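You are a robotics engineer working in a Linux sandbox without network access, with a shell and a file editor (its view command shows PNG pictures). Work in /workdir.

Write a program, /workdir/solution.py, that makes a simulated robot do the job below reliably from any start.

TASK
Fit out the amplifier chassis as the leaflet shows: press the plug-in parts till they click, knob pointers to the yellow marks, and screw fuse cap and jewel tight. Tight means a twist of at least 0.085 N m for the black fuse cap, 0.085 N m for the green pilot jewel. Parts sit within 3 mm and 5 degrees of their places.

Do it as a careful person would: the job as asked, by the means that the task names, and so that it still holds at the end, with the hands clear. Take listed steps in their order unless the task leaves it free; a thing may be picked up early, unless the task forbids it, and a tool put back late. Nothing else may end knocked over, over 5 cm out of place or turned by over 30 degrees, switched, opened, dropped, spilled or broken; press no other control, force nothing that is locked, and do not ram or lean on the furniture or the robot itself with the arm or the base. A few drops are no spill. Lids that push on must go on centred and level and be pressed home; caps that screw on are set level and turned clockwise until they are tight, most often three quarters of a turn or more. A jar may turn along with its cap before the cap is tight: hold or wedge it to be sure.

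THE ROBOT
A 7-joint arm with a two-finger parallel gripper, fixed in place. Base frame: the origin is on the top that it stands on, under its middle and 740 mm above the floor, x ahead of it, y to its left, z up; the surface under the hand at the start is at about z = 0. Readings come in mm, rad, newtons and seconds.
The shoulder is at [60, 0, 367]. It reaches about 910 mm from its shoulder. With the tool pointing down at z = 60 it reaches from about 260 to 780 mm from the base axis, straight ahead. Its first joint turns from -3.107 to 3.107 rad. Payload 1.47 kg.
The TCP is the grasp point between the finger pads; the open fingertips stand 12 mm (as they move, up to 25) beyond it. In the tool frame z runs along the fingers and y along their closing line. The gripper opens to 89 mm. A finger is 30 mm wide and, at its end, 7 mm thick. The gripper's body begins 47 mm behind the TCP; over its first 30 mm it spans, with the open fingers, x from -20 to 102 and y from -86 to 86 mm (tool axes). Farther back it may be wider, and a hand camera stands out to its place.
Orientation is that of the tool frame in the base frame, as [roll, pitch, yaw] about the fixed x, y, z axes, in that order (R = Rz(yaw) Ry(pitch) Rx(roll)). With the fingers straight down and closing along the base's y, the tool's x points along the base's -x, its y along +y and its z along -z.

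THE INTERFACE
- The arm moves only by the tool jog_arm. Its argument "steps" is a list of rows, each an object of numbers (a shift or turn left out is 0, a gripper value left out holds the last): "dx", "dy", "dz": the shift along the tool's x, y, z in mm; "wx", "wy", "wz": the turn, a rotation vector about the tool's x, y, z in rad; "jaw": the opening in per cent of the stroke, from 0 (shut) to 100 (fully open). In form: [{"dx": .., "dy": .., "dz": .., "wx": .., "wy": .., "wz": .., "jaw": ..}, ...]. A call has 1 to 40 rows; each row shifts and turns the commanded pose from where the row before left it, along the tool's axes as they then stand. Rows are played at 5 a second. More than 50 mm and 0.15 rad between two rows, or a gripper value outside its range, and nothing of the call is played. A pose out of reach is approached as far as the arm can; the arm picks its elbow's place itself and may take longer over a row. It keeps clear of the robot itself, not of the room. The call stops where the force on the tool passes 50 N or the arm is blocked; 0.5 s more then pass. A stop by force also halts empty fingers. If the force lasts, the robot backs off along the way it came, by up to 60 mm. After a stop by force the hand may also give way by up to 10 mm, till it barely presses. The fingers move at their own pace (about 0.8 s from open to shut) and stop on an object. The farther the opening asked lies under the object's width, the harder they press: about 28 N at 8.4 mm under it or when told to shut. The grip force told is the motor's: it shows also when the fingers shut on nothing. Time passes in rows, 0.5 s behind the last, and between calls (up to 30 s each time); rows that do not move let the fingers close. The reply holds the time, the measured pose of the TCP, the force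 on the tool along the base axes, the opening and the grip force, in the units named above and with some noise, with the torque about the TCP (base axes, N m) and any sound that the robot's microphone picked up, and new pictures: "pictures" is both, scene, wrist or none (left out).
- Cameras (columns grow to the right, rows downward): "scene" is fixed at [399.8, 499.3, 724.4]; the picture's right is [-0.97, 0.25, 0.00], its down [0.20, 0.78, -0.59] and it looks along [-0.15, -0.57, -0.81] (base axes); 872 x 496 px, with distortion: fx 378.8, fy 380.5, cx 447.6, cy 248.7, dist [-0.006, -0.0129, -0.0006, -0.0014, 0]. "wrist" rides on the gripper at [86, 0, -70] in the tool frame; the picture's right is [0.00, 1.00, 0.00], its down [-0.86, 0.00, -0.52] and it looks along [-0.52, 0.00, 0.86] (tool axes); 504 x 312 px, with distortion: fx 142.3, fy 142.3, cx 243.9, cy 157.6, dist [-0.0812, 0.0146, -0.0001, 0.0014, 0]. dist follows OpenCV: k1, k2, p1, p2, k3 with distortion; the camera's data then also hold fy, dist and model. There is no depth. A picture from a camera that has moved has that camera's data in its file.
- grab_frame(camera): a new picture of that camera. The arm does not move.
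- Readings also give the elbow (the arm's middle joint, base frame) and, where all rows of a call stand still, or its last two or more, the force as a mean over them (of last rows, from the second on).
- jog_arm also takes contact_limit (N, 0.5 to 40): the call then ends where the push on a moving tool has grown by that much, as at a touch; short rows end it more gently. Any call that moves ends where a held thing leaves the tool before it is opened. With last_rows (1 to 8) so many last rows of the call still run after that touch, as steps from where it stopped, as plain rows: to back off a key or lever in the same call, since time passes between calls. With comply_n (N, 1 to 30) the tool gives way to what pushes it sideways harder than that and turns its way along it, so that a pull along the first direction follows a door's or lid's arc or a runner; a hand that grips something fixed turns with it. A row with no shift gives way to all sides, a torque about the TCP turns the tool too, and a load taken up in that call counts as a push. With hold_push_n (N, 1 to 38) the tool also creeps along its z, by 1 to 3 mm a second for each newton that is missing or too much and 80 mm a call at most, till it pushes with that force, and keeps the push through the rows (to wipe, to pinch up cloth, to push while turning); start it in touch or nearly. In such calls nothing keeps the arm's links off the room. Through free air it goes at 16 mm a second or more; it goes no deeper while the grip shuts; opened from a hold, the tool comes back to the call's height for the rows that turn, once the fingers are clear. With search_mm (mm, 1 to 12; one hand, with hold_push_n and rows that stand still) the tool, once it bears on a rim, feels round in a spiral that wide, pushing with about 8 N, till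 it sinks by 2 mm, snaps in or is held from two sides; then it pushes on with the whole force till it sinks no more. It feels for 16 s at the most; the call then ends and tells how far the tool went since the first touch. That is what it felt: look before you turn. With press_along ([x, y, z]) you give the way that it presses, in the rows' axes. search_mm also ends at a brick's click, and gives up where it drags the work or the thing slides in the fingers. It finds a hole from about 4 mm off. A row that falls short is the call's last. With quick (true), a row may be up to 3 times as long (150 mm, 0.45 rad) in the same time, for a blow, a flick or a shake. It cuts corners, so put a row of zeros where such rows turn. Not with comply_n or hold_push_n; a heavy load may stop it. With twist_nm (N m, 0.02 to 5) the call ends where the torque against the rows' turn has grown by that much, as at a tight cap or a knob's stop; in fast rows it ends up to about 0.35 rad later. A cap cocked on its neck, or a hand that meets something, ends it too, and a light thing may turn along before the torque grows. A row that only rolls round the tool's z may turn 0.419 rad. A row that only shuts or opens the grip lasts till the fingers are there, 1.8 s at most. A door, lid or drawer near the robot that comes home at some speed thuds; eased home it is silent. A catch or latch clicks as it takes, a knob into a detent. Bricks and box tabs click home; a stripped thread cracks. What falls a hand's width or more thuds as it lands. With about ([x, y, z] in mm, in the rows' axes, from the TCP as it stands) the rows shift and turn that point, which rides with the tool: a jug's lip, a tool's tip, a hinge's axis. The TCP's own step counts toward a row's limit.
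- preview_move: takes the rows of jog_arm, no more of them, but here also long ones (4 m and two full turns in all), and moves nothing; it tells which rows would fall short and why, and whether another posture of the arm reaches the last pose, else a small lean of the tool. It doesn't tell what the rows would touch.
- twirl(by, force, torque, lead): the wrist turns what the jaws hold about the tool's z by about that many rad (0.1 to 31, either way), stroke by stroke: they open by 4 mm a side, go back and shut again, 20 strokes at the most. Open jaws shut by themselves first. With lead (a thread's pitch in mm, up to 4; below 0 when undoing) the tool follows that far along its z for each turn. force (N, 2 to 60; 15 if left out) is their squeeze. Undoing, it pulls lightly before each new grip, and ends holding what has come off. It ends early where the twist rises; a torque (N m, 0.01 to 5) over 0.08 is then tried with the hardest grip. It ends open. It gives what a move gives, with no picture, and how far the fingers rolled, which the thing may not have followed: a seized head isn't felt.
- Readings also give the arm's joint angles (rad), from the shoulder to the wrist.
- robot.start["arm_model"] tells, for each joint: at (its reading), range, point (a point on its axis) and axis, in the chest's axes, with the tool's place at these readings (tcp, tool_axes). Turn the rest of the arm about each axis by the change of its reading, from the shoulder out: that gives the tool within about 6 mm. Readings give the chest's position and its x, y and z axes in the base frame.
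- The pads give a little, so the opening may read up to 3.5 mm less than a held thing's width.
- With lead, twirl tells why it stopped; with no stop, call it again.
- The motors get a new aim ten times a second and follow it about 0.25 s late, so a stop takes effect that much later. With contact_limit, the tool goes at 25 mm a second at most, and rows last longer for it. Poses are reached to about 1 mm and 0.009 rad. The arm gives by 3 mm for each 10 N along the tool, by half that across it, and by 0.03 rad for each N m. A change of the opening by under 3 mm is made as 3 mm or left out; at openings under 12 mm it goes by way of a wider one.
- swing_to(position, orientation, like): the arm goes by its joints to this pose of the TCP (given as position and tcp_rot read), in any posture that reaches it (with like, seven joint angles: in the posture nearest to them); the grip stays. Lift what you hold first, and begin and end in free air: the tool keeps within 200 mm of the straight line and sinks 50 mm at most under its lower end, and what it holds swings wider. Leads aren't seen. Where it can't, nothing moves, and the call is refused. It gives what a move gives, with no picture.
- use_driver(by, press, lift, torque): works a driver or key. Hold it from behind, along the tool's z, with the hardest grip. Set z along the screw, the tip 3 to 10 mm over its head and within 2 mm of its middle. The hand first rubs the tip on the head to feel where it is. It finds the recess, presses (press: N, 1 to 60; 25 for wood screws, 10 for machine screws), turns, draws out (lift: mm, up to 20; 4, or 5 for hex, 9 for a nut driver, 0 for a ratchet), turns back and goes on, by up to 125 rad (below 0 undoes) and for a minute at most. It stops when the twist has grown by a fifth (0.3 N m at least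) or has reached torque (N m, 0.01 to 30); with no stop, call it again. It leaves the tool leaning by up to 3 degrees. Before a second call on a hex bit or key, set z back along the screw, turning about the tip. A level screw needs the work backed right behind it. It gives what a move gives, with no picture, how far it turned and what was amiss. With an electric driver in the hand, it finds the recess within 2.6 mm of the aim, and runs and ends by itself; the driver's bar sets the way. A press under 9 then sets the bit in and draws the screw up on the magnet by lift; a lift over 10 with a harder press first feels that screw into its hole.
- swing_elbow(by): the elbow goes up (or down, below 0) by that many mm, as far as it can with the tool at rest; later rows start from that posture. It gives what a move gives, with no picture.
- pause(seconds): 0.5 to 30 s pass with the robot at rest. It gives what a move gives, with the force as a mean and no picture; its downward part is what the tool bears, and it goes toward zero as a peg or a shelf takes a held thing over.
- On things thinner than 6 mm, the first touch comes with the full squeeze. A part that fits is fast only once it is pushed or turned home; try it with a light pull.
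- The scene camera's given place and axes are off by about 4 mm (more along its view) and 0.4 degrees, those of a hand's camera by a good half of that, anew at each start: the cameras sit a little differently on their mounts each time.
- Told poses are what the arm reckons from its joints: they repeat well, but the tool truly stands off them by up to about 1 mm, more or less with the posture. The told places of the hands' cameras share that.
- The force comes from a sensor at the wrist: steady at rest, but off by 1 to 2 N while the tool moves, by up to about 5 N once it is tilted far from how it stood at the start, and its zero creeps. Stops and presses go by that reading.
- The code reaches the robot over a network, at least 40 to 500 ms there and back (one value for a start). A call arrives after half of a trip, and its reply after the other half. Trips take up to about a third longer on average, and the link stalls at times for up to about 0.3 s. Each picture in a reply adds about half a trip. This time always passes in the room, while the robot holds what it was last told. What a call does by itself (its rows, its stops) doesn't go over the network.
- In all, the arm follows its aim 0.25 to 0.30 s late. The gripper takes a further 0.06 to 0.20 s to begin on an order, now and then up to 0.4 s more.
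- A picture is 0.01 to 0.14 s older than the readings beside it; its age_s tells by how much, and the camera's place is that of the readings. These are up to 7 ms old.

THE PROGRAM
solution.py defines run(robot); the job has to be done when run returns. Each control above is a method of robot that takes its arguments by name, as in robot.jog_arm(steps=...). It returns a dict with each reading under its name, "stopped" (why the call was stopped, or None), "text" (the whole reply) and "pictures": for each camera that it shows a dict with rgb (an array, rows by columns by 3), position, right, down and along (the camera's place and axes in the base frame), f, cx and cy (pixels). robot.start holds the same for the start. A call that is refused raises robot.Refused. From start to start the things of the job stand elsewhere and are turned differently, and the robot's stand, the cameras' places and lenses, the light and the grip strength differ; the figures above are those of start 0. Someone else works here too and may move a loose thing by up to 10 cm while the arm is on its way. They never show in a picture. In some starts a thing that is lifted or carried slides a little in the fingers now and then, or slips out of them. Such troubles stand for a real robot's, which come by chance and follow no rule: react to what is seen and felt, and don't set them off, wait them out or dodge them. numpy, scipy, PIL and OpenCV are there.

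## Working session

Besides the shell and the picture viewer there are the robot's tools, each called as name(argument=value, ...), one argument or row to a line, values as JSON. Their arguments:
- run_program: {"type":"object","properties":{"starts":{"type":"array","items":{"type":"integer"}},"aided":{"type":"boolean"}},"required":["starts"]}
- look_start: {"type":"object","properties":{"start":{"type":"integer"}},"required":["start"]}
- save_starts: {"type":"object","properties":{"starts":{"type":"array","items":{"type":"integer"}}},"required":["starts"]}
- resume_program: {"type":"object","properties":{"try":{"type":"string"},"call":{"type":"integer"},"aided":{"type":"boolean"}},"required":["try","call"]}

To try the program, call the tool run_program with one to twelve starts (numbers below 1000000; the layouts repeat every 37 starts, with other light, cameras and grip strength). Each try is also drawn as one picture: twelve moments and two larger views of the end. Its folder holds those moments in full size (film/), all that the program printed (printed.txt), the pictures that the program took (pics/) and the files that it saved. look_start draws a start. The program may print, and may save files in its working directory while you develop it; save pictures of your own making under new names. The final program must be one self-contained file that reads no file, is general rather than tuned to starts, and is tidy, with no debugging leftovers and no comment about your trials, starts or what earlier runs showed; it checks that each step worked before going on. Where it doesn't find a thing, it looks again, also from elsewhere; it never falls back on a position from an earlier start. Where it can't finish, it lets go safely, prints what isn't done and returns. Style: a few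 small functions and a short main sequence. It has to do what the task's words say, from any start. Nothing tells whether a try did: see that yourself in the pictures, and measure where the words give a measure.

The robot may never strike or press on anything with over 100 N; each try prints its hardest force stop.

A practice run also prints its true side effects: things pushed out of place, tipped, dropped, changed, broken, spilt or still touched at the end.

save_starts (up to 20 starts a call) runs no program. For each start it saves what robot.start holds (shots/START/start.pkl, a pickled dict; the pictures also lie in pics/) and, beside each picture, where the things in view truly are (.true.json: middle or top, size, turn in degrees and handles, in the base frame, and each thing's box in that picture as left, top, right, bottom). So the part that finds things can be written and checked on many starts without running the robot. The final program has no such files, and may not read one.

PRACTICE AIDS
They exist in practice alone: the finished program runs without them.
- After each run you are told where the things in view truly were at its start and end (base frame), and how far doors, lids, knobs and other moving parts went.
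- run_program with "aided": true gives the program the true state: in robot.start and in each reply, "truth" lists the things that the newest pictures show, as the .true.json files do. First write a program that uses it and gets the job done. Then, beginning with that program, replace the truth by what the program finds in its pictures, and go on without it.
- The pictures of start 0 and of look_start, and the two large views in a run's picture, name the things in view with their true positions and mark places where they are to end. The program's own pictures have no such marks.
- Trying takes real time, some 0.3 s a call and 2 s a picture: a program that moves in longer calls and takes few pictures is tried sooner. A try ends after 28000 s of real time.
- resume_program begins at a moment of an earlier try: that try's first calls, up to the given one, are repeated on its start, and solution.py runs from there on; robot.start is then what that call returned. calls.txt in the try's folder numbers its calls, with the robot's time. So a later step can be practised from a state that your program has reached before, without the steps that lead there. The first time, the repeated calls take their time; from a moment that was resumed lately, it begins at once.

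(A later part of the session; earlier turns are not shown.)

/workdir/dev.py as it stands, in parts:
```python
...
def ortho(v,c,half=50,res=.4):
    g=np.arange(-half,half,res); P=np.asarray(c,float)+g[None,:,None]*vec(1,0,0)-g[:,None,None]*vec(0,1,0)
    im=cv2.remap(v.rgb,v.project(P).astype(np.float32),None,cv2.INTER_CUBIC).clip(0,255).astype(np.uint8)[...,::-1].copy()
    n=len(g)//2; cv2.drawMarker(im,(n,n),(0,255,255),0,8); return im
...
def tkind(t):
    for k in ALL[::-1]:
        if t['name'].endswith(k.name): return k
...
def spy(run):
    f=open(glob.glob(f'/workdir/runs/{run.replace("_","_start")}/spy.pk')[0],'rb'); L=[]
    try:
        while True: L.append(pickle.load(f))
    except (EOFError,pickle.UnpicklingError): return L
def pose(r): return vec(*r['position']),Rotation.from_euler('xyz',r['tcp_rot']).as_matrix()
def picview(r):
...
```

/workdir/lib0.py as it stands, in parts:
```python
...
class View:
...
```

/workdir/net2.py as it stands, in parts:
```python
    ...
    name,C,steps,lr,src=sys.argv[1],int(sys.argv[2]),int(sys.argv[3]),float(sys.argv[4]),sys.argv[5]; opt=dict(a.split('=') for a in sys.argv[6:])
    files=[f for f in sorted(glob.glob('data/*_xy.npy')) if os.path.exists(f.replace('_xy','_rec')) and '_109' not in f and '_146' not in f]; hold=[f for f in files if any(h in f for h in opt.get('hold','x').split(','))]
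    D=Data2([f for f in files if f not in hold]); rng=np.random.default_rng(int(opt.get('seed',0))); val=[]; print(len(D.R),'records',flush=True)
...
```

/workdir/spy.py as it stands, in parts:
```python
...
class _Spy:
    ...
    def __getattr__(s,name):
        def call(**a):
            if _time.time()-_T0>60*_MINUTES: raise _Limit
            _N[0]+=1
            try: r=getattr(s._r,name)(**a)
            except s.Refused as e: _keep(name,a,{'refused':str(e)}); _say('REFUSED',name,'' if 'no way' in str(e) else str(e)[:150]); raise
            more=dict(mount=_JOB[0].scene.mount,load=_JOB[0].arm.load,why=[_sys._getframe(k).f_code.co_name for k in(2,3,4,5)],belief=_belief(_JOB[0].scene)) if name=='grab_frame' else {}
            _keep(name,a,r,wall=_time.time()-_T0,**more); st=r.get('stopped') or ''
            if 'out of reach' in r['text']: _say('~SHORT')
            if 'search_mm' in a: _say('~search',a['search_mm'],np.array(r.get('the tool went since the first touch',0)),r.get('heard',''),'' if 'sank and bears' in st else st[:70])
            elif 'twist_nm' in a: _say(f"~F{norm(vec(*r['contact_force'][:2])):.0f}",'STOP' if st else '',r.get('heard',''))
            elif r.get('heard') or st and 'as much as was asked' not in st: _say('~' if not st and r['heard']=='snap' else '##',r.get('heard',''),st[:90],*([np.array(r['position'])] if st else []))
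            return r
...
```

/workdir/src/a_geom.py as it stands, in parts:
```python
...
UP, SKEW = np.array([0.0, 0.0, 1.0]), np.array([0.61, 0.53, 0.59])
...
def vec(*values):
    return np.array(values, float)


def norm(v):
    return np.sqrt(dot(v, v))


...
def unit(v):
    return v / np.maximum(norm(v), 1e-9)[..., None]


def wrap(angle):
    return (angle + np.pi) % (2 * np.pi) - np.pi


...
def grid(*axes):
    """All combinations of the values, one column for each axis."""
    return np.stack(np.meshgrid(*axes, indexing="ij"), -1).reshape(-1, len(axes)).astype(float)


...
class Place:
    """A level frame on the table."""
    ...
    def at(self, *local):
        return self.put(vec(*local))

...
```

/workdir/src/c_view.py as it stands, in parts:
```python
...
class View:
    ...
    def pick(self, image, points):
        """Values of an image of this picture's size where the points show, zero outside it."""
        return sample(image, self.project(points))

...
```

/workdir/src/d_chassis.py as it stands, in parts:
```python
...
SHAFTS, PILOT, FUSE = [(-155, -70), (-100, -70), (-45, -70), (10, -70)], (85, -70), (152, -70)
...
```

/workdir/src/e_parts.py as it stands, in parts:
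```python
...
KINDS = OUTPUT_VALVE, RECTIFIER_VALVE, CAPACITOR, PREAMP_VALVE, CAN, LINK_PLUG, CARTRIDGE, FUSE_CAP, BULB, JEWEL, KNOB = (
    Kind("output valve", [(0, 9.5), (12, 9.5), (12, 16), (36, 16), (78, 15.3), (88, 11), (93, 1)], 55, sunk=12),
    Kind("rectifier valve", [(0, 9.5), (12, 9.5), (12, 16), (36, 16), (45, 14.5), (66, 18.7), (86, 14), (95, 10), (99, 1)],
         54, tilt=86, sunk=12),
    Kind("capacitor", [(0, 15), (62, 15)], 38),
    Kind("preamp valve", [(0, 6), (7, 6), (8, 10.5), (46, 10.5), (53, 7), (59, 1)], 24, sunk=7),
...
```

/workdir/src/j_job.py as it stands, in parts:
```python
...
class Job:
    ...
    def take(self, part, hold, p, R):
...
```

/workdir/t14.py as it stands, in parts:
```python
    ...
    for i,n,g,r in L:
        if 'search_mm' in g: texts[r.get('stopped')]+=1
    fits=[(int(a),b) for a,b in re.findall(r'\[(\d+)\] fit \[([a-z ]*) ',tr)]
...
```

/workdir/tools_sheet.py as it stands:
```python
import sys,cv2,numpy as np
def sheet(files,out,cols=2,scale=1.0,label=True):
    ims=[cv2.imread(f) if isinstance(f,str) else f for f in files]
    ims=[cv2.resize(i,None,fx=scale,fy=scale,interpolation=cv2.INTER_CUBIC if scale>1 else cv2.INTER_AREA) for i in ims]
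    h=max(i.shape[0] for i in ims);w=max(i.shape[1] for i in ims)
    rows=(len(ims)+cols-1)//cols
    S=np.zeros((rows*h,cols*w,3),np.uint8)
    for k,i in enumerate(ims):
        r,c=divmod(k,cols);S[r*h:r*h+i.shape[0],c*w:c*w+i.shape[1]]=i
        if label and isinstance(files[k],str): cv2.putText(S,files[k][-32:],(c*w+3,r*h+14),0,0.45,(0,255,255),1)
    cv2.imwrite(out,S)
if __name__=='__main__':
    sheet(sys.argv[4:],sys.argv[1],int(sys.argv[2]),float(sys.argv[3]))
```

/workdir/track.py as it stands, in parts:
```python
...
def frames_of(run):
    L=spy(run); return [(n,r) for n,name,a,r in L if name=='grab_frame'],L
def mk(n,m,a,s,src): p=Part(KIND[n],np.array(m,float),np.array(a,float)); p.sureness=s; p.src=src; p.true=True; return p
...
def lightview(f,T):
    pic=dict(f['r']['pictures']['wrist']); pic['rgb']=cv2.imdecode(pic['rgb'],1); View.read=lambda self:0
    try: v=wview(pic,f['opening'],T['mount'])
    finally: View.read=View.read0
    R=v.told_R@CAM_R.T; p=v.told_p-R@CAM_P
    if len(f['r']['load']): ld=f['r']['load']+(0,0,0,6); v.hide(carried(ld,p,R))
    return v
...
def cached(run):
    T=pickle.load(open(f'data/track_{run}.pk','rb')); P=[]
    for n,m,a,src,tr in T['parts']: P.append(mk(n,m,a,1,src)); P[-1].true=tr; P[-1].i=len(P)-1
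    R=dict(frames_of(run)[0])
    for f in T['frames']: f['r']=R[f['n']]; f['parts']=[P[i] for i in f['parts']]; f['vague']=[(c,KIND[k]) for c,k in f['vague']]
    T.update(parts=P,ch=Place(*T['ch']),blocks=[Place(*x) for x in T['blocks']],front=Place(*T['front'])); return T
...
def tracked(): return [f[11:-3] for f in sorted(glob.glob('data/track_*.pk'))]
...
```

View /workdir/v/a.png

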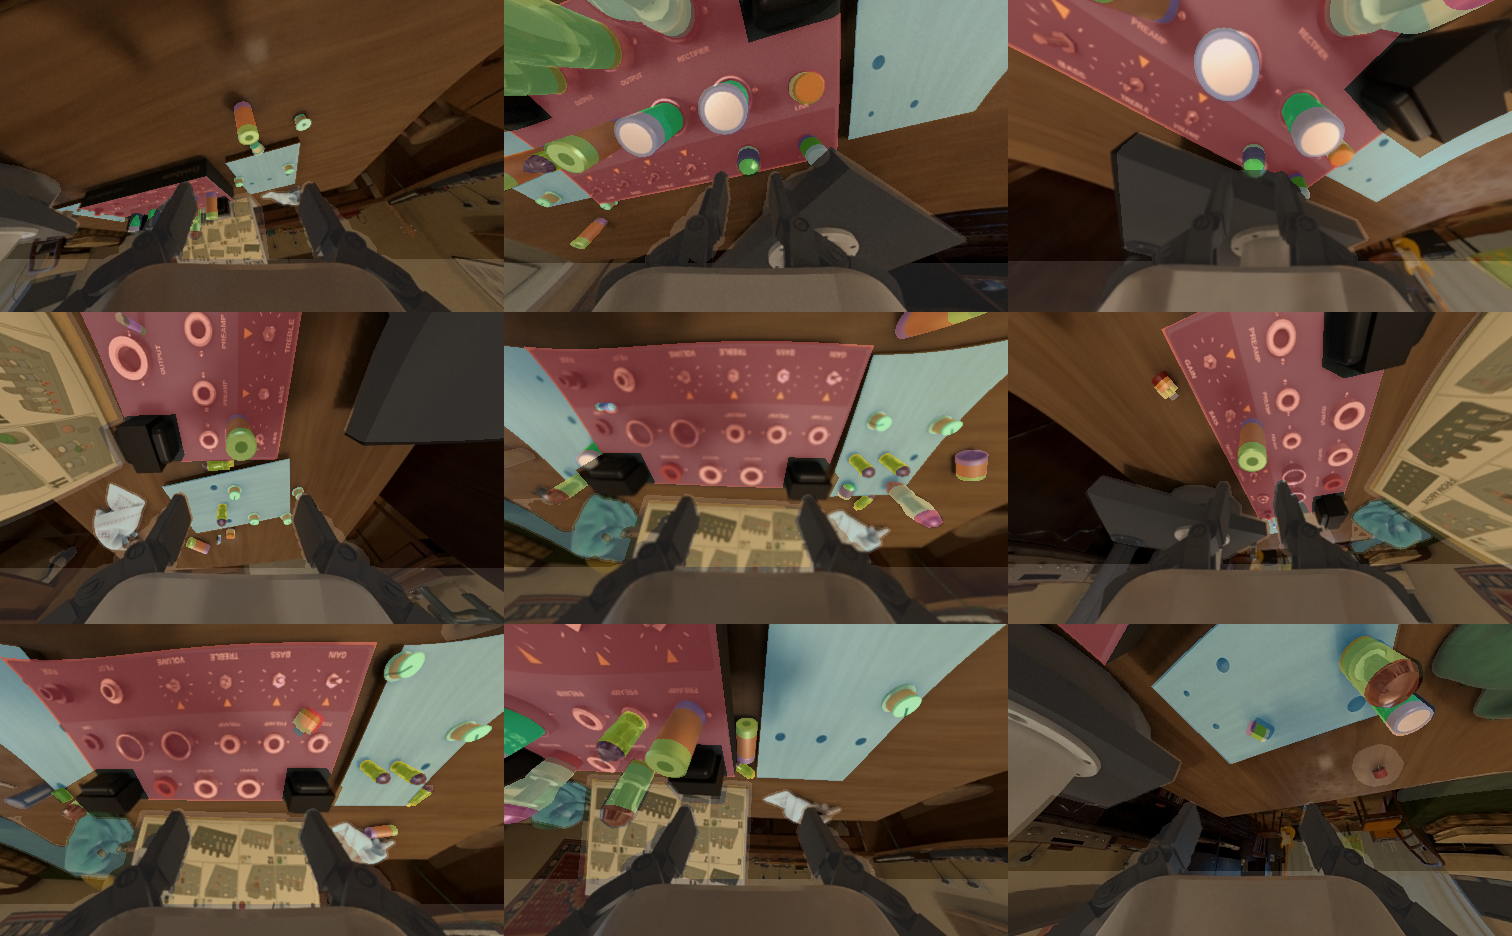

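```bash
cd /workdir; export OMP_NUM_THREADS=1 OPENBLAS_NUM_THREADS=1; cat > t16.py <<'E'
from dev import *
import collections,re
C=collections.defaultdict(list)
for f in sorted(glob.glob('runs/03[01]*/spy.pk')):
    run=f.split('/')[1].replace('_start','_'); L=spy(run); load=None; aim=None
    for n,name,a,r in L:
        if name=='grab_frame' and len(r['load']): load=[k.name for k in KINDS if abs(k.radius-r['load'][0,3])<.01][0]
        if name=='touch': aim=r['aim']; T=r['p'][2]-aim[2]
        if 'search_mm' in a:
            C[re.sub(r'[-\d.]+','#',r['stopped'] or 'None')].append((load,round(T,1),round(r['position'][2]-aim[2],1),np.round(r.get('the tool went since the first touch',0),1).tolist(),r.get('heard',''),run[4:],n)); keys=list(r)
print(keys)
for k,v in C.items():
    print(len(v),k)
    for x in sorted(v)[::max(1,len(v)//45)]: print('    ',*x)
E
python3 t16.py; cat v/c48a.log
```

```text
['stopped', 'clock', 'position', 'tcp_rot', 'contact_force', 'mean force', 'ft_torque', 'opening', 'grasp_force', 'joint angles', 'elbow', "joints allow a turn about the tool's z of", 'the tool went since the first touch', 'chest position', 'chest axes', 'stopped in row 8', 'truth', 'pictures', 'wall']
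215 stopped in row #: it sank and bears again, or is held from two sides; the commanded pose is now the measured one
     capacitor 12.1 1.1 [-2.7, 0.4, 0.3]  83 573
     capacitor 13.5 0.3 [-1.2, 0.1, -12.2]  84 257
     capacitor 15.4 3.4 [-1.2, -0.4, -11.1]  78 223
     fuse 16.8 -0.5 [-0.3, 0.2, -16.9]  83 1352
     fuse 17.7 0.5 [0.1, 0.2, -16.6]  75 807
     fuse 18.0 0.6 [-0.8, 1.7, -0.1]  74 840
     fuse 18.2 8.8 [-2.8, -3.0, -9.4]  7 228
     fuse cap 7.9 4.2 [0.1, -0.2, -0.2]  79 1592
     fuse cap 8.3 2.9 [-1.2, 0.5, -4.8]  76 1208
     fuse cap 8.8 4.0 [-1.8, -0.2, -4.9]  74 907
     fuse cap 9.1 3.3 [-1.0, -2.8, -5.3]  81 1368
     fuse cap 9.1 4.0 [-1.0, -0.7, -4.7]  82 719
     fuse cap 13.8 8.3 [-4.9, -0.5, -5.5]  83 1506
     jewel 4.9 4.7 [0.3, -0.1, -0.2]  78 1287
     jewel 5.6 5.1 [0.3, 0.8, -0.6]  77 1131
     jewel 6.2 3.0 [2.6, -0.1, -3.0]  18 414
     jewel 8.3 6.0 [0.7, -2.1, -2.0]  84 1484
     jewel 9.6 6.7 [-2.3, 0.2, -2.4]  83 1983
     jewel 19.9 6.5 [-1.5, -2.1, -2.3]  83 1979
     knob 12.5 2.0 [0.6, -0.8, 0.1]  5 70
     knob 13.0 2.0 [0.1, 0.7, -0.1]  75 1435
     knob 13.4 1.6 [-0.7, -0.3, -11.5]  74 1579
     knob 13.5 2.0 [0.9, -0.8, -11.6]  81 1761
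     knob 13.6 2.3 [0.1, -1.2, -11.3]  81 1710
     knob 13.7 1.6 [-1.1, -1.5, -12.1]  74 1227
     knob 13.7 2.8 [1.0, 0.4, 0.3]  1 674
     knob 14.0 2.8 [0.6, -0.4, 0.2]  77 1536
     knob 14.1 8.8 [-2.7, -3.4, -5.3]  5 156
     knob 14.3 2.0 [0.7, 1.0, -11.5]  84 1689
     knob 14.4 2.2 [0.3, -0.3, -10.8]  77 1470
     knob 14.5 1.7 [1.6, 2.0, -12.8]  5 786
     knob 14.7 2.6 [1.2, -0.6, -11.2]  75 1689
     knob 15.1 2.7 [0.7, 0.0, -11.3]  75 1493
     knob 15.3 1.8 [1.8, -3.6, -13.4]  82 1198
     knob 17.3 4.1 [2.9, -0.1, -13.0]  1 562
     link plug 6.5 3.6 [-3.2, 1.0, -3.0]  74 808
     link plug 7.2 3.6 [-2.2, -0.8, -3.9]  81 1275
     link plug 7.6 2.0 [-0.3, 0.0, -5.0] snap 76 1103
     link plug 7.7 4.6 [-1.1, 4.3, -3.1]  7 175
     link plug 7.9 4.8 [9.3, -2.2, -3.0]  78 774
     link plug 8.4 7.6 [1.8, -0.3, -0.4]  78 864
     output valve 8.3 3.1 [-1.4, 1.5, -3.5]  76 75
     output valve 9.5 4.8 [2.5, -3.1, -3.6]  75 103
     output valve 21.7 10.4 [0.1, -2.5, -11.3]  83 99
     pilot bulb 8.7 1.6 [0.2, 3.5, -0.1]  18 374
     pilot bulb 10.4 1.7 [2.4, -0.9, 0.0]  84 1441
     pilot bulb 11.4 2.4 [0.6, 2.0, 0.1]  1 386
     pilot bulb 12.1 0.8 [-3.0, 0.2, -11.3] snap 10 781
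     preamp valve 7.9 4.2 [1.5, -0.1, -1.7]  75 393
     preamp valve 8.0 4.1 [0.2, -1.6, -1.6]  79 522
     preamp valve 8.5 4.7 [-1.4, 0.5, -2.9]  84 399
     preamp valve 8.6 4.5 [-3.1, 0.8, -1.3]  85 386
     screening can 6.3 -0.6 [0.5, -2.1, -6.7] snap 84 714
     screening can 7.6 2.3 [-0.2, -0.6, -5.1]  83 925
53 None
     capacitor 11.4 0.1 [-0.1, -0.3, -0.1]  83 534
     capacitor 11.6 0.2 [0.0, 0.5, 0.0]  79 444
     capacitor 13.8 0.9 [-0.4, -0.9, -0.1]  74 203
     fuse 17.1 -0.8 [-0.6, 0.6, -0.8]  24 105
     fuse cap 12.6 12.6 0  18 167
     fuse cap 14.6 13.5 0  18 164
     link plug 7.7 5.3 [5.0, 0.7, -1.5]  78 766
     link plug 7.7 7.4 [0.1, 1.6, -0.3]  78 847
     link plug 7.7 7.5 [-8.8, -2.7, -0.2]  78 913
     link plug 8.1 5.3 [-0.4, 2.5, -2.3]  3 260
     link plug 8.2 7.8 [-2.6, -2.2, -0.3]  78 918
     output valve 8.3 2.7 [0.7, -1.2, -4.3]  78 121
     output valve 8.9 2.5 [-1.5, 0.4, -3.9]  84 96
     output valve 8.9 2.6 [0.8, -0.8, -4.1]  79 78
     output valve 9.3 2.6 [1.1, 0.3, -4.3]  82 75
     output valve 9.3 3.1 [0.3, -0.1, -4.5]  74 68
     output valve 9.3 3.2 [-1.5, -1.2, -4.3]  76 105
     output valve 9.4 3.3 [0.1, -0.6, -3.7]  85 82
     output valve 9.5 2.8 [1.1, 0.2, -4.4]  83 141
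     output valve 9.8 3.2 [1.1, -0.3, -4.3]  75 76
     output valve 9.9 3.9 [-0.5, 0.0, -3.7]  81 97
     output valve 10.0 2.9 [1.3, 0.6, -4.3]  85 110
     output valve 10.1 3.7 [0.2, -0.6, -4.1]  77 75
     output valve 10.2 3.8 [-0.9, 0.5, -3.8]  78 155
     output valve 10.9 4.0 [0.5, 1.0, -4.3]  74 97
     output valve 20.4 13.9 [0.6, -2.8, -4.4]  83 87
     output valve 20.5 14.7 [-0.2, -2.0, -4.5]  83 78
     output valve 20.6 15.0 [0.2, 1.6, -4.6]  83 73
     output valve 21.5 21.0 [-2.0, 2.3, -0.6]  83 115
     preamp valve 7.5 2.6 [0.8, 0.3, -2.6]  77 270
     preamp valve 7.5 3.3 [0.2, -0.1, -2.5]  78 380
     preamp valve 7.6 2.7 [0.3, 0.4, -2.3]  77 240
     preamp valve 7.6 2.9 [-0.4, 0.0, -2.6]  74 280
     preamp valve 7.7 2.8 [-0.3, -0.7, -2.7]  81 692
     preamp valve 8.1 1.1 [0.3, -0.1, -4.5] snap 85 282
     preamp valve 8.1 3.2 [0.0, -0.5, -2.7]  81 896
     preamp valve 8.1 4.1 [-0.6, -1.2, -3.8]  81 562
     preamp valve 8.3 3.6 [-0.4, 0.0, -2.2]  83 610
     rectifier valve 8.7 2.7 [2.1, 0.2, -4.6]  75 164
     rectifier valve 9.0 3.2 [0.4, -2.4, -4.4]  81 456
     rectifier valve 9.0 3.3 [-0.3, -4.1, -4.7]  76 155
     rectifier valve 9.3 3.4 [0.5, -2.2, -4.2]  83 503
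     rectifier valve 9.3 3.7 [1.3, -0.5, -4.6]  85 167
     rectifier valve 9.7 3.5 [2.5, 1.3, -4.4]  77 135
     rectifier valve 9.8 3.2 [1.1, 0.7, -4.1]  78 190
     rectifier valve 10.0 3.1 [0.9, 1.2, -5.1]  84 185
     rectifier valve 10.2 3.6 [-0.5, -2.7, -4.8]  79 414
     rectifier valve 10.2 3.8 [-0.4, -2.2, -4.3]  82 155
     rectifier valve 10.5 3.2 [-0.7, -2.5, -4.0]  74 173
     screening can 4.7 -0.4 [-0.8, -0.6, -4.9]  78 477
     screening can 6.3 1.4 [-1.6, -1.1, -4.9]  74 642
     screening can 6.7 0.8 [-1.6, -0.9, -0.5]  84 652
     screening can 8.3 1.1 [-0.2, -1.0, -1.1]  85 437
Traceback (most recent call last):
  File "/workdir/net2.py", line 54, in <module>
    D=Data2([f for f in files if f not in hold]); rng=np.random.default_rng(int(opt.get('seed',0))); val=[]; print(len(D.R),'records',flush=True)
  File "/workdir/net2.py", line 7, in __init__
    R=s.R=np.concatenate([np.c_[np.full(len(r),a),r] for a,f in enumerate(files) for r in [np.load(f.replace('_xy','_rec'))]])
          ~~~~~~~~~~~~~~^^^^^^^^^^^^^^^^^^^^^^^^^^^^^^^^^^^^^^^^^^^^^^^^^^^^^^^^^^^^^^^^^^^^^^^^^^^^^^^^^^^^^^^^^^^^^^^^^^^^^^
ValueError: need at least one array to concatenate
```

```bash
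cd /workdir; export OMP_NUM_THREADS=1 OPENBLAS_NUM_THREADS=1; sed -i "s/opt.get('hold','x')/opt.get('hold','none')/" net2.py; nohup python3 net2.py c48a 48 9000 0.003 data/b32.net > v/c48a.log 2>&1 &
cd /workdir; cat tr.sh; ./tr.sh runs/031_start83/trace.txt 260 | head -150
```

```text
#!/bin/bash
grep -v '^      <' $1 | python3 -c "
import sys,re
out=''
for l in sys.stdin:
    l=re.sub(r'\s+',' ',l.rstrip()); m=re.match(r'\[\d+\] ~ ?(.*)',l.replace('REFUSED swing_to','~R'))
    out+=' '+m[1] if m else '\n'+l[:${2:-200}]
print(out)"

[0] fit [output valve (-68, 65)] retreat
[51] survey [269.936, 179.969, 4.713] [0.86, 0.94, 0.42] 19
[58] examine <output valve [382.7 -73.7 52.5] up s0.47 v1.5>
[58] take <output valve [382.7 -73.7 52.5] up s0.47 v1.5> (lean -0 w31.4 o44 s0.0 h55 r0.9) [382.7 -73.7 85.6] tilt0 insert sh0.3 T20.6 search 3 [ 0.2 1.6 -4.6] T20.5 search 3 [-0.2 -2. -4.5] T22.6 search 3 [-1.2 -3.5 -7.3] T20.4 search 3 [ 0.6 -2.8 -4.4] T21.2 search 3 [ 0.3 -4.3 -7. ]
[92] !! insert the output valve doesn't enter its socket
[95] put <output valve [382.7 -73.7 52.5] up s0.47 v1.5> (lean -0 w31.4 o44 s0.0 h55 r0.9) [382.7 -73.7 85.6] tilt0 T21.7 search 3 [ 0.1 -2.5 -11.3] T21.5 search 3 [ -1.4 -0.1 -11.3] T21.6 search 3 [ -3.3 0.8 -11. ] T21.9 search 3 [ -4.1 1.3 -11.7] T21.5 search 3 [-2. 2.3 -0.6]
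[125] examine <output valve [ 380.2 -130.7 52.5] up s0.59 v1.4>
[125] take <output valve [ 380.2 -130.7 52.5] up s0.59 v1.4> (lean -0 w31.4 o44 s0.0 h55 r0.9) [ 380.2 -130.7 85.6] tilt0 insert sh0.2 T9.5 search 3 [ 1.1 0.2 -4.4] -0.1/14 snap -3.7/13
[147] fit [output valve (-3, 65)]
[153] !! examine the output valve is not where it was seen retreat
[206] survey [270.01, 179.919, 4.712] [0.86, 0.89, 0.37] 18
[212] !! examine the output valve is not where it was seen retreat retreat
[264] survey [269.996, 179.996, 4.713] [0.86, 0.9, 0.47] 17
[271] examine <output valve [401.9 -19.3 24.6] [0.25, 0.91, -0.32] s0.22 v-0.1>
[271] take <output valve [401.9 -19.3 24.6] [0.25, 0.91, -0.32] s0.22 v-0.1> (lean 130 w32.0 o44 s-2.5 h25 r1.1) [394. -48.4 52.1] tilt21
[280] put <output valve [ 80.1 -260. 16. ] [-0.5, 0.87, 0.0] s1.00 v0.0> (lean 130 w32.0 o44 s-2.5 h25 r1.1) [ 98.8 -292.5 32.3] tilt40 R T0.4
[295] !! examine the output valve is not where it was seen retreat retreat
[349] survey [270.029, 179.95, 4.713] [0.87, 0.95, 0.37] 17 retreat
[405] survey [270.057, 179.855, 4.713] [0.85, 0.95, 0.35] 18
[412] !! examine the output valve is not where it was seen
[458] survey [270.086, 179.899, 4.712] [0.88, 0.95, 0.44] 17
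[458] !! fetch no output valve is to be seen
[458] fit [rectifier valve (64, 65)]
[466] examine <rectifier valve [ 284.7 -276.8 18.6] [-0.89, 0.45, 0.07] s0.57 v1.7>
[466] take <rectifier valve [ 284.7 -276.8 18.6] [-0.89, 0.45, 0.07] s0.57 v1.7> (lean 54 w32.0 o49 s-2.5 h27 r0.8) [ 293.3 -281.1 35.3] tilt32
[475] put <rectifier valve [ 300.1 -320.1 49.5] up s1.00 v0.0> (lean 54 w32.0 o49 s-2.5 h27 r0.8) [ 291.4 -335.1 41. ] tilt54 T0.9
[488] examine <rectifier valve [ 299.7 -320.1 49.5] up s0.67 v2.0>
[488] take <rectifier valve [ 299.7 -320.1 49.5] up s0.67 v2.0> (lean -0 w37.3 o49 s0.0 h54 r1.1) [ 299.7 -320.1 78.1] tilt0 insert sh0.2 T9.3 search 3 [ 0.5 -2.2 -4.2] -0.1/14 snap -3.7/11
[510] fit [capacitor (22, -4)]
[518] examine <capacitor [ 334.3 -148.6 49. ] up s0.74 v1.8>
[518] take <capacitor [ 334.3 -148.6 49. ] up s0.74 v1.8> (lean -0 w30.0 o42 s0.0 h38 r0.9) [ 334.3 -148.6 80.7] tilt0 insert sh0.2 T11.4 search 3 [-0.1 -0.3 -0.1] 0.0/10 0.0/13 press T0.4 0.3/6 0.3/14
[549] fit [capacitor (87, -4)]
[557] examine <capacitor [ 388.8 -257.6 31. ] up s0.75 v1.9>
[557] take <capacitor [ 388.8 -257.6 31. ] up s0.75 v1.9> (lean -0 w30.0 o42 s0.0 h38 r0.9) [ 388.8 -257.6 62.7] tilt0 insert sh0.0 T12.1 search 3 [-2.7 0.4 0.3] -0.1/6 -0.5/11(d1.7) press T0.4 0.3/7 0.3/14
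[588] fit [preamp valve (-155, -2)]
[595] examine <preamp valve [319.6 489.2 40.5] up s0.54 v1.8>
[595] take <preamp valve [319.6 489.2 40.5] up s0.54 v1.8> (lean -0 w21.0 o33 s0.0 h24 r0.7) [319.6 489.2 60. ] tilt0 insert sh0.2 T8.3 search 3 [-0.4 0. -2.2] snap -2.9/9
[615] fit [preamp valve (-100, -2)]
[621] examine <preamp valve [414.7 612.7 10.5] [0.86, 0.51, 0.0] s0.51 v2.8>
[621] take <preamp valve [414.7 612.7 10.5] [0.86, 0.51, 0.0] s0.51 v2.8> (lean 90 w21.0 o33 s-7.5 h30 r0.7) [414.7 612.7 28. ] tilt0
[631] put <preamp valve [ 420.1 -320.1 10.5] [0.5, 0.87, 0.0] s1.00 v0.0> (lean 90 w21.0 o33 s-7.5 h30 r0.7) [ 420.1 -320.1 28. ] tilt0 T-0.4
[644] examine <preamp valve [ 421.3 -320.9 10.5] [0.5, 0.87, 0.0] s0.54 v1.7>
[644] take <preamp valve [ 421.3 -320.9 10.5] [0.5, 0.87, 0.0] s0.54 v1.7> (lean -47 w21.0 o33 s-2.5 h15 r1.8) [ 422.7 -318.6 31.3] tilt43
[654] put <preamp valve [ 420.1 -320.1 29.5] up s1.00 v0.0> (lean -47 w21.0 o33 s-2.5 h15 r1.8) [ 409.7 -338.1 32.2] tilt47 T2.5
[667] examine <preamp valve [ 421.7 -320.2 29.5] up s0.48 v1.5>
[667] take <preamp valve [ 421.7 -320.2 29.5] up s0.48 v1.5> (lean -0 w21.0 o33 s0.0 h24 r0.7) [ 421.7 -320.2 49. ] tilt0 insert sh0.3 T7.5 search 3 [-1.6 0.3 -1.6] 0.1/9 -0.5/13 snap -3.7/8
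[690] fit [preamp valve (-45, -2)]
[697] examine <preamp valve [ 81.9 -247.5 10.5] [-0.48, 0.88, 0.0] s0.18 v1.4>
[697] take <preamp valve [ 81.9 -247.5 10.5] [-0.48, 0.88, 0.0] s0.18 v1.4> (lean -90 w21.0 o33 s7.5 h30 r0.7) [ 81.9 -247.5 28. ] tilt0
[704] !! take the fingers didn't get the preamp valve
[713] examine <preamp valve [ 79.5 -240.8 10.5] [-0.43, 0.9, 0.0] s0.24 v0.5>
[713] take <preamp valve [ 79.5 -240.8 10.5] [-0.43, 0.9, 0.0] s0.24 v0.5> (lean 90 w21.0 o33 s-7.5 h30 r0.7) [ 79.5 -240.8 28. ] tilt0
[721] !! take the fingers didn't get the preamp valve
[730] examine <preamp valve [ 83.6 -244.6 10.5] [-0.42, 0.91, 0.0] s0.28 v0.9>
[730] take <preamp valve [ 83.6 -244.6 10.5] [-0.42, 0.91, 0.0] s0.28 v0.9> (lean -90 w21.0 o33 s7.5 h30 r0.7) [ 83.7 -244.6 28. ] tilt0
[738] !! take the fingers didn't get the preamp valve
[794] survey [269.976, 179.992, 4.713] [0.86, 0.95, 0.34] 13
[801] examine <preamp valve [ 84. -243.5 10.5] [-0.35, 0.94, 0.0] s0.18 v1.0>
[801] make_room <preamp valve [ 84. -243.5 10.5] [-0.35, 0.94, 0.0] s0.18 v1.0>
[807] !! examine the output valve is not where it was seen
[814] examine <preamp valve [ 84.3 -244.1 10.5] [-0.43, 0.9, 0.0] s0.40 v0.7>
[814] take <preamp valve [ 84.3 -244.1 10.5] [-0.43, 0.9, 0.0] s0.40 v0.7> (lean -90 w21.0 o33 s7.5 h30 r0.7) [ 84.3 -244. 28. ] tilt0
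[822] !! take the fingers didn't get the preamp valve
[822] fit [screening can (-155, -2)]
[832] examine <screening can [388.8 446.7 32.4] [0.36, -0.93, 0.0] s0.70 v2.2>
[832] take <screening can [388.8 446.7 32.4] [0.36, -0.93, 0.0] s0.70 v2.2> (lean 54 w28.8 o41 s-2.5 h22 r0.6) [390.3 442.7 49.9] tilt36
[842] put <screening can [ 420.3 -319.9 32. ] up s1.00 v0.0> (lean 54 w28.8 o41 s-2.5 h22 r0.6) [ 411.6 -335.1 36.3] tilt54 T1.1
[857] !! examine the screening can is not where it was seen
[865] examine <screening can [466.1 539.1 14.4] [-0.03, 1.0, 0.0] s0.73 v2.2>
[865] take <screening can [466.1 539.1 14.4] [-0.03, 1.0, 0.0] s0.73 v2.2> (lean 180 w64.0 o78 send h0 r1.1) [453.7 538.8 32. ] tilt30
[874] put <screening can [ 79.8 359.9 14.4] [-0.5, 0.87, 0.0] s1.00 v0.0> (lean 180 w64.0 o78 send h0 r1.1) [ 78.1 358.9 35.9] tilt0 T-0.3
[886] examine <screening can [ 79.8 358.5 14.4] [-0.49, 0.87, 0.0] s0.66 v2.1>
[886] take <screening can [ 79.8 358.5 14.4] [-0.49, 0.87, 0.0] s0.66 v2.1> (lean 54 w28.8 o41 s-2.5 h27 r0.6) [ 75.3 366.7 31.9] tilt36
[896] put <screening can [ 79.6 659.9 32. ] up s1.00 v0.0> (lean 54 w28.8 o41 s-2.5 h27 r0.6) [ 79.6 642.3 41.4] tilt54 T-2.0
[910] examine <screening can [ 81.8 659.4 32. ] up s0.15 v2.0>
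[910] take <screening can [ 81.8 659.4 32. ] up s0.15 v2.0> (lean -0 w28.8 o41 s0.0 h40 r1.4) [ 81.8 659.4 64.7] tilt0 insert sh0.6 T7.6 search 3 [-0.2 -0.6 -5.1] -0.2/8 press T1.8 1.5/7 1.5/12 snap 0.4/18
[940] fit [screening can (-100, -2)] retreat
[994] survey [270.033, 179.973, 4.713] [0.89, 0.95, 0.41] 12
[1002] !! examine the screening can is not where it was seen
[1021] !! examine the screening can is not where it was seen retreat
[1068] survey [269.946, 180.057, 4.713] [0.9, 0.95, 0.42] 12
[1075] !! examine the screening can is not where it was seen retreat
[1125] survey [270.123, 179.912, 4.713] [0.89, 0.95, 0.4] 10
[1133] !! examine the screening can is not where it was seen
[1142] !! examine the screening can is not where it was seen
[1142] fit [screening can (-45, -2)] retreat retreat
[1194] survey [270.143, 179.989, 4.713] [0.89, 0.95, 0.45] 11
[1202] !! examine the screening can is not where it was seen
[1223] !! examine the screening can can't be made out
[1235] !! examine the screening can is not where it was seen retreat retreat
[1284] survey [270.155, 179.955, 4.713] [0.89, 0.95, 0.45] 12
[1291] !! examine the screening can is not where it was seen
[1299] !! examine the screening can is not where it was seen
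[1299] fit [link plug (152, -10)]
[1305] examine <link plug [255.6 -73.7 23.5] up s0.75 v1.9>
[1305] take <link plug [255.6 -73.7 23.5] up s0.75 v1.9> (lean -0 w24.0 o36 s0.0 h13 r1.4) [255.6 -73.7 48.9] tilt0 insert sh0.0 T6.4 search 3 [-0.2 0.1 -3.9] snap
[1325] fit [fuse (152, -70)]
[1334] examine <fuse [195.9 -72.2 21. ] up s0.27 v0.5>
[1334] take <fuse [195.9 -72.2 21. ] up s0.27 v0.5> (lean -7 w6.4 o18 s0.0 h24 r1.9) [198.9 -72.4 53. ] tilt7 insert sh0.0 T16.8 search 3 [ -0.3 0.2 -16.9] press T0.1 -0.3/7 -0.5/11 -0.4/16
[1365] fit [fuse cap (152, -70)]
[1372] examine <fuse cap [ 269.8 -151.1 28.3] [0.66, -0.75, 0.0] s0.73 v2.8>
[1372] take <fuse cap [ 269.8 -151.1 28.3] [0.66, -0.75, 0.0] s0.73 v2.8> (lean 47 w20.6 o33 s2.5 h14 r1.7) [ 281. -164. 49.1] tilt43
[1382] put <fuse cap [ 420.2 -320. 14. ] up s1.00 v0.0> (lean 47 w20.6 o33 s2.5 h14 r1.7) [ 409.8 -302. 31. ] tilt47
[1385] ## stopped in row 2: the force on the tool passed its limit at 78 N (the readings are from af [ 413.3 -302.9 85.8]
[1385] !! put the arm stopped in row 2: the force on the tool passed its limit at 78 N (the readings are from after the stop); the commanded pose is now the measured one
[1387] put <fuse cap [ 269.8 -151.1 28.3] [0.66, -0.75, 0.0] s0.73 v2.8> (lean 47 w20.6 o33 s2.5 h14 r1.7) [ 281. -164. 49.1] tilt43 T4.0
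[1440] survey [270.293, 180.038, 4.714] [0.89, 0.95, 0.42] 11
[1447] examine <fuse cap [ 280.5 -160.9 28.3] [0.67, -0.74, 0.0] s0.72 v2.0>
[1447] take <fuse cap [ 280.5 -160.9 28.3] [0.67, -0.74, 0.0] s0.72 v2.0> (lean 75 w20.6 o33 s-2.5 h17 r2.0) [ 286.6 -167.6 49.9] tilt15
[1457] put <fuse cap [ 80.1 299.8 14. ] up s1.00 v0.0> (lean 75 w20.6 o33 s-2.5 h17 r2.0) [ 80.1 320.1 26.9] tilt68 T1.0
[1470] examine <fuse cap [ 80. 302.5 14. ] up s0.69 v0.5>
[1470] take <fuse cap [ 80. 302.5 14. ] up s0.69 v0.5> (lean -7 w20.6 o33 s0.0 h12 r1.4) [ 80.2 305.5 36.8] tilt7 insert R R sh0.0 T13.4 search 3 [-2.5 -0.3 -5.5] T13.8 search 3 [-3.1 -3.2 -6.1] T13.4 search 3 [-2. 1.9 -5.7] T8.0 search 3 [ 0. -0.2 -0.1] T13.8 search 3 [-4.9 -0.5 -5.5]
[1506] !! insert the fuse cap doesn't enter its socket
[1509] put <fuse cap [ 80. 302.5 14. ] up s0.69 v0.5> (lean -7 w20.6 o33 s0.0 h12 r1.4) [ 80.2 305.5 36.8] tilt7 R R R T7.2
[1529] examine <fuse cap [ 80.8 303.1 14. ] up s0.69 v0.2>
[1529] take <fuse cap [ 80.8 303.1 14. ] up s0.69 v0.2> (lean -7 w20.6 o33 s0.0 h12 r1.4) [ 83.1 305.1 36.8] tilt7 insert R R sh0.0 T9.0 search 3 [-2.9 -0.6 -5.9] screw sh0.0 stroke-2.00 tilt7 F1 STOP tighten -1 -0 -4 -1 -3 1 0 1 1 0 F1 STOP tighten -1 -3 -2 -1 -2 -0 1 -1 -1 2 F1 STOP tighten -0 -2 -1 1 1 -1 1 1 0 -2 F2 STOP tighten -4 -5 -4 -1 -3 0 -3 -0 -0 -0 F1 STOP tighten -3 -3 -1 -0 -1 -0 -4 -3 -0 -2 F2 STOP tighten -5 -3 -5 -0 -1 -3 -3 -3 -3 1 F1 STOP tighten -4 -2 -4 -3 -2 -4 -2 -3 -2 -4 F1 STOP tighten -1 -4 -1 -1 -5 -1 -4 -2 -4 -1 F1 STOP tighten -3 1 -3 1 -0 -3 1 -0 -4 -1 F1 STOP tighten 0 -1 -1 -1 -2 -1 -2 -1 -1 -1 F1 STOP tighten 3 4 5 6 5 5 8 8 9 9 10 9 8 11 8 13 15 15 T-0.4
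[1783] fit [pilot bulb (85, -70)]
[1790] !! examine the pilot bulb is not where it was seen
[1841] survey [269.868, 180.088, 4.712] [0.89, 0.95, 0.38] 10
[1849] !! examine the pilot bulb is not where it was seen retreat retreat
[1905] survey [269.785, 180.076, 4.712] [0.9, 0.95, 0.43] 10
[1913] examine <pilot bulb [ 196.1 -130. 18. ] up s0.08 v2.6>
[1913] take <pilot bulb [ 196.1 -130. 18. ] up s0.08 v2.6> (lean -0 w10.7 o23 s0.0 h16 r3.2) [ 196.1 -130. 46.9] tilt0 insert R R sh0.5 T10.5 search 3 [-1.9 -0.5 0. ] -0.4/11 snap -1.4/16
[1941] fit [jewel (85, -70)]
[1948] examine <jewel [ 197.5 -187. 32.5] up s0.72 v2.0>
[1948] take <jewel [ 197.5 -187. 32.5] up s0.72 v2.0> (lean -0 w24.8 o37 s0.0 h10 r1.7) [ 197.5 -187. 52.9] tilt0 insert R R R sh0.1 T6.1 search 3 [-1.1 -0.5 0.1] T6.3 search 3 [ 0.4 -0.1 -0.4] T19.9 search 3 [-1.5 -2.1 -2.3] T9.6 search 3 [-2.3 0.2 -2.4] T10.0 search 3 [-0.2 -0.5 -0.8]
[1987] !! insert the jewel doesn't enter its socket
[1990] put <jewel [ 197.5 -187. 32.5] up s0.72 v2.0> (lean -0 w24.8 o37 s0.0 h10 r1.7) [ 197.5 -187. 52.9] tilt0 T6.0
[2003] examine <jewel [ 196.5 -186.8 32.5] up s0.71 v1.9>
[2003] take <jewel [ 196.5 -186.8 32.5] up s0.71 v1.9> (lean -0 w24.8 o37 s0.0 h10 r1.7) [ 196.5 -186.8 52.9] tilt0 insert sh0.4 T4.5 screw sh0.3 stroke-2.00 tilt0 F2 F5 F4 F3 F4 F4 F3 F4 F2 F1 STOP tighten 9 9 11 10 11 13 11 14 T0.5
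[2096] fit [knob (-155, -70)]
[2098] !! LIMIT
[2098] end 80 min, cpu 334 s, rss 362 MB
```

```bash
cd /workdir; export OMP_NUM_THREADS=1 OPENBLAS_NUM_THREADS=1; cat v/c48a.log; cat > t17.py <<'E'
from dev import *
for f in sorted(glob.glob('runs/031*/spy.pk')):
    run=f.split('/')[1].replace('_start','_'); L=spy(run); hist={}
    for n,name,a,r in L:
        if name=='grab_frame' and r['belief'][2] is not None:
            ch=Place(*r['belief'][2])
            for t in r['truth']:
                if tkind(t) is KNOB:
                    x=ch.take(vec(*t['centre']))
                    for i,s in enumerate(SHAFTS):
                        if norm(x[:2]-s)<4 and x[2]<70:
                            e=(int(x[2]),round(np.degrees(wrap(np.radians(t['yaw'])-ch.pose[2])))); h=hist.setdefault(i,[])
                            if not h or h[-1]!=e: h.append(e)
    print(run,hist)
E
python3 t17.py; for s in 74 77 81; do ./tr.sh runs/031_start$s/trace.txt 60 | grep -E "ptr|knob.*snap" | sed 's/.*insert/insert/' | cut -c1-300; done
```

```text
97901 records
450 29 0.404 0.0 [0 0 0 0 0 0 0 0 0 0 0 0 0 0 0 0]
900 58 0.379 0.0 [0 0 0 0 0 0 0 0 0 0 0 0 0 0 0 0]
031_74 {0: [(66, 25), (66, 0), (66, -1), (66, 1), (66, 4), (65, 4)], 1: [(66, 54), (66, 3), (66, -2), (65, -2)], 2: [(66, -90), (66, 0), (65, 0)]}
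031_75 {0: [(66, -78), (66, 1), (65, 1)], 1: [(66, -60), (66, 0), (65, 0)], 3: [(66, -25), (66, -1)]}
031_76 {0: [(66, -160), (66, -44), (66, 4), (66, 1), (66, -3), (65, -3)], 1: [(66, 81), (66, -3), (66, 1), (65, 1)], 2: [(66, -51), (66, 2), (66, -1), (65, -1)], 3: [(66, -78), (66, -1)]}
031_77 {0: [(66, 30), (66, -4), (66, 0), (65, 0)], 1: [(66, -79), (66, 4), (66, -2), (66, 0), (65, 0)], 3: [(66, -134), (66, -19), (66, -2)]}
031_78 {0: [(66, -41), (66, 2), (65, 2)], 1: [(66, -112), (66, -1), (65, -1)], 2: [(66, 162), (66, 39), (66, 0), (65, 0)], 3: [(66, 149), (66, 35), (66, 1), (66, -1), (66, 1)]}
031_79 {0: [(66, -21), (66, 1), (65, 1)], 1: [(66, -162), (66, -45), (66, -1), (65, -1)], 2: [(65, 1)], 3: [(65, -124), (65, -9), (65, 0)]}
031_81 {0: [(66, -21), (66, 0), (65, 0)], 1: [(66, 55), (66, -3), (66, 2), (66, 0), (65, 0)], 2: [(66, -91), (66, 4), (66, 1), (66, -2), (65, -1)], 3: [(66, -125), (66, -10), (66, 0)]}
031_82 {0: [(66, -2), (66, 0), (65, 0), (65, 1)], 1: [(66, 108), (66, -4), (66, 2), (66, 0), (65, 0), (65, 1)], 2: [(65, 14), (65, 15)], 3: [(66, -93), (66, 5), (66, -5), (66, 1)]}
031_83 {}
031_84 {0: [(65, 13)], 1: [(66, 70), (66, 1)]}
031_85 {0: [(66, 68), (66, 3), (65, 3)], 1: [(66, -168), (66, -53), (66, -1), (65, -1)], 2: [(66, -31), (66, 0), (65, 0)], 3: [(66, 138), (66, 22), (66, 1), (66, 3), (66, -1)]}
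insert sh0.0 T13.7 search 3 [ -1.1 -1.5 -12.1] align sh0.0 stroke2.00 tilt0 ptr-24.3 F2 ptr1.8 F3 ptr1.5 F1 ptr3.2 F3 ptr-0.8 press T2.4 2.2/7 2.0/13 1.7/21 snap 0.9/26
insert sh0.0 T13.5 search 3 [ 0.2 -1.4 -12. ] align sh0.6 stroke2.00 tilt0 ptr-49.9 F2 ptr-4.0 F0 ptr1.5 press T2.5 2.3/5 2.1/12 1.8/17 snap 0.8/20
insert sh0.0 T12.7 search 3 [-0.4 -0.8 -1.6] align sh0.7 stroke2.00 tilt0 ptr90.2 F5 ptr0.2 press T2.4 2.2/6 2.0/13 1.8/20 1.3/26 snap 0.8/31
insert R R sh0.4 T13.4 search 3 [ -0.7 -0.3 -11.5] align sh0.9 stroke2.00 tilt0 ptr-177.9 F3 ptr-68.3 F3 ptr3.0 F0 ptr-1.2 press T2.3 2.1/5 1.8/12 snap 0.8/16
insert sh0.9 T15.2 search 3 [ 0.6 -1. -0.5] align sh0.9 stroke2.00 tilt0 ptr-31.0 F6 ptr3.3 F7 ptr0.3 press T2.1 1.8/6 1.6/11 1.1/18 snap 0.4/24
insert sh0.7 T14.4 search 3 [ 0.3 -0.3 -10.8] align sh0.7 stroke2.00 tilt0 ptr80.3 F8 ptr-5.3 F2 ptr2.1 F2 ptr0.4 press T1.9 1.6/6 1.4/13 1.3/20 snap 0.2/25
insert R R sh0.5 T14.0 search 3 [ 0.6 -0.4 0.2] align sh0.5 stroke2.00 tilt0 ptr52.7 F5 ptr2.3 F2 ptr0.9 press T2.3 2.2/5 2.0/11 1.8/16 1.5/26 1.4/32 snap 0.4/33
insert R R sh0.6 T14.5 search 3 [ -0.1 -1. -11.4] align sh0.0 stroke2.00 tilt0 ptr134.3 F7 ptr18.3 F3 ptr1.2 press T2.3 2.1/6 1.9/13 1.6/20 1.5/27 1.3/33 snap 0.3/37
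insert sh0.4 T13.6 search 3 [ 0.1 -1.2 -11.3] align sh0.7 stroke2.00 tilt0 ptr21.3 F1 ptr0.7 press T2.0 1.8/7 1.6/14 1.3/21 1.2/28 snap 0.3/34
insert sh0.1 T13.5 search 3 [ 0.9 -0.8 -11.6] align sh0.0 stroke2.00 tilt0 ptr-55.5 F3 ptr3.1 F0 ptr-1.7 F0 ptr0.4 press T2.2 1.9/7 1.7/12 1.4/20 snap 0.3/23
insert sh0.1 T15.1 search 3 [ 2.4 -1.4 -13. ] align sh0.1 stroke2.00 tilt0 ptr91.4 F4 ptr-4.1 F4 ptr-1.9 F4 ptr1.3 press T2.0 1.8/6 1.6/13 1.4/19 snap 0.4/26
insert sh0.8 T14.1 search 3 [ 0.5 -1. -11.7] align sh0.2 stroke2.00 tilt0 ptr124.7 F7 ptr10.4 F5 ptr0.4 press T2.2 2.0/6 1.8/13 1.4/20 1.3/27 snap 0.3/29
```

```bash
cd /workdir; export OMP_NUM_THREADS=1 OPENBLAS_NUM_THREADS=1; cat > t18.py <<'E'
from track import *
S=[]
for run in tracked():
    T=cached(run)
    for f in T['frames']:
        r=f['r']
        for t in r['truth']:
            if tkind(t) is KNOB and t['tilt']<4:
                c=vec(*t['centre'])+T['off']; pic=r['pictures']['wrist']; s=c-vec(*pic['position']); x=T['ch'].take(c)
                sh=[T['ch'].at(*q,c[2]) for q in SHAFTS if norm(x[:2]-q)<4]
                if norm(s)<190 and unit(s)@vec(*pic['along'])>.7 and -unit(s)[2]>.6:
                    v=lightview(f,T); c=(sh[0] if sh else c)+UP*9.5
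                    if (v.pick(v.clear,c+grid([-6,6],[-6,6],[0]))>0).all() or r['why'][0]=='pointer': v.clear=None; S.append((run,f['n'],r['why'][0],c,t['yaw'],bool(sh),v.__dict__))
pickle.dump(S,open('data/knobs.pk','wb')); import collections; print(collections.Counter((s[2],s[5]) for s in S))
ims=[]
for s in [s for s in S if s[5]][::5][:40]:
    v=View.__new__(View); v.__dict__.update(s[6]); im=ortho(v,s[3],18,.2); cv2.putText(im,f'{s[2][:5]} {s[4]:.0f} d{norm(s[3]-v.p):.0f} el{np.degrees(np.arcsin(-unit(s[3]-v.p)[2])):.0f}',(2,12),0,.4,(0,255,255)); ims.append(im)
tile(ims,'v/a.png',8)
E
python3 t18.py
```

```text
Counter({('pointer', True): 137, ('still_there', False): 88, ('come_to_socket', True): 74, ('look', False): 59, ('pointer', False): 13, ('run', False): 12, ('look', True): 8, ('shift', False): 7, ('still_there', True): 6, ('come_to_socket', False): 5, ('<lambda>', False): 2})
```

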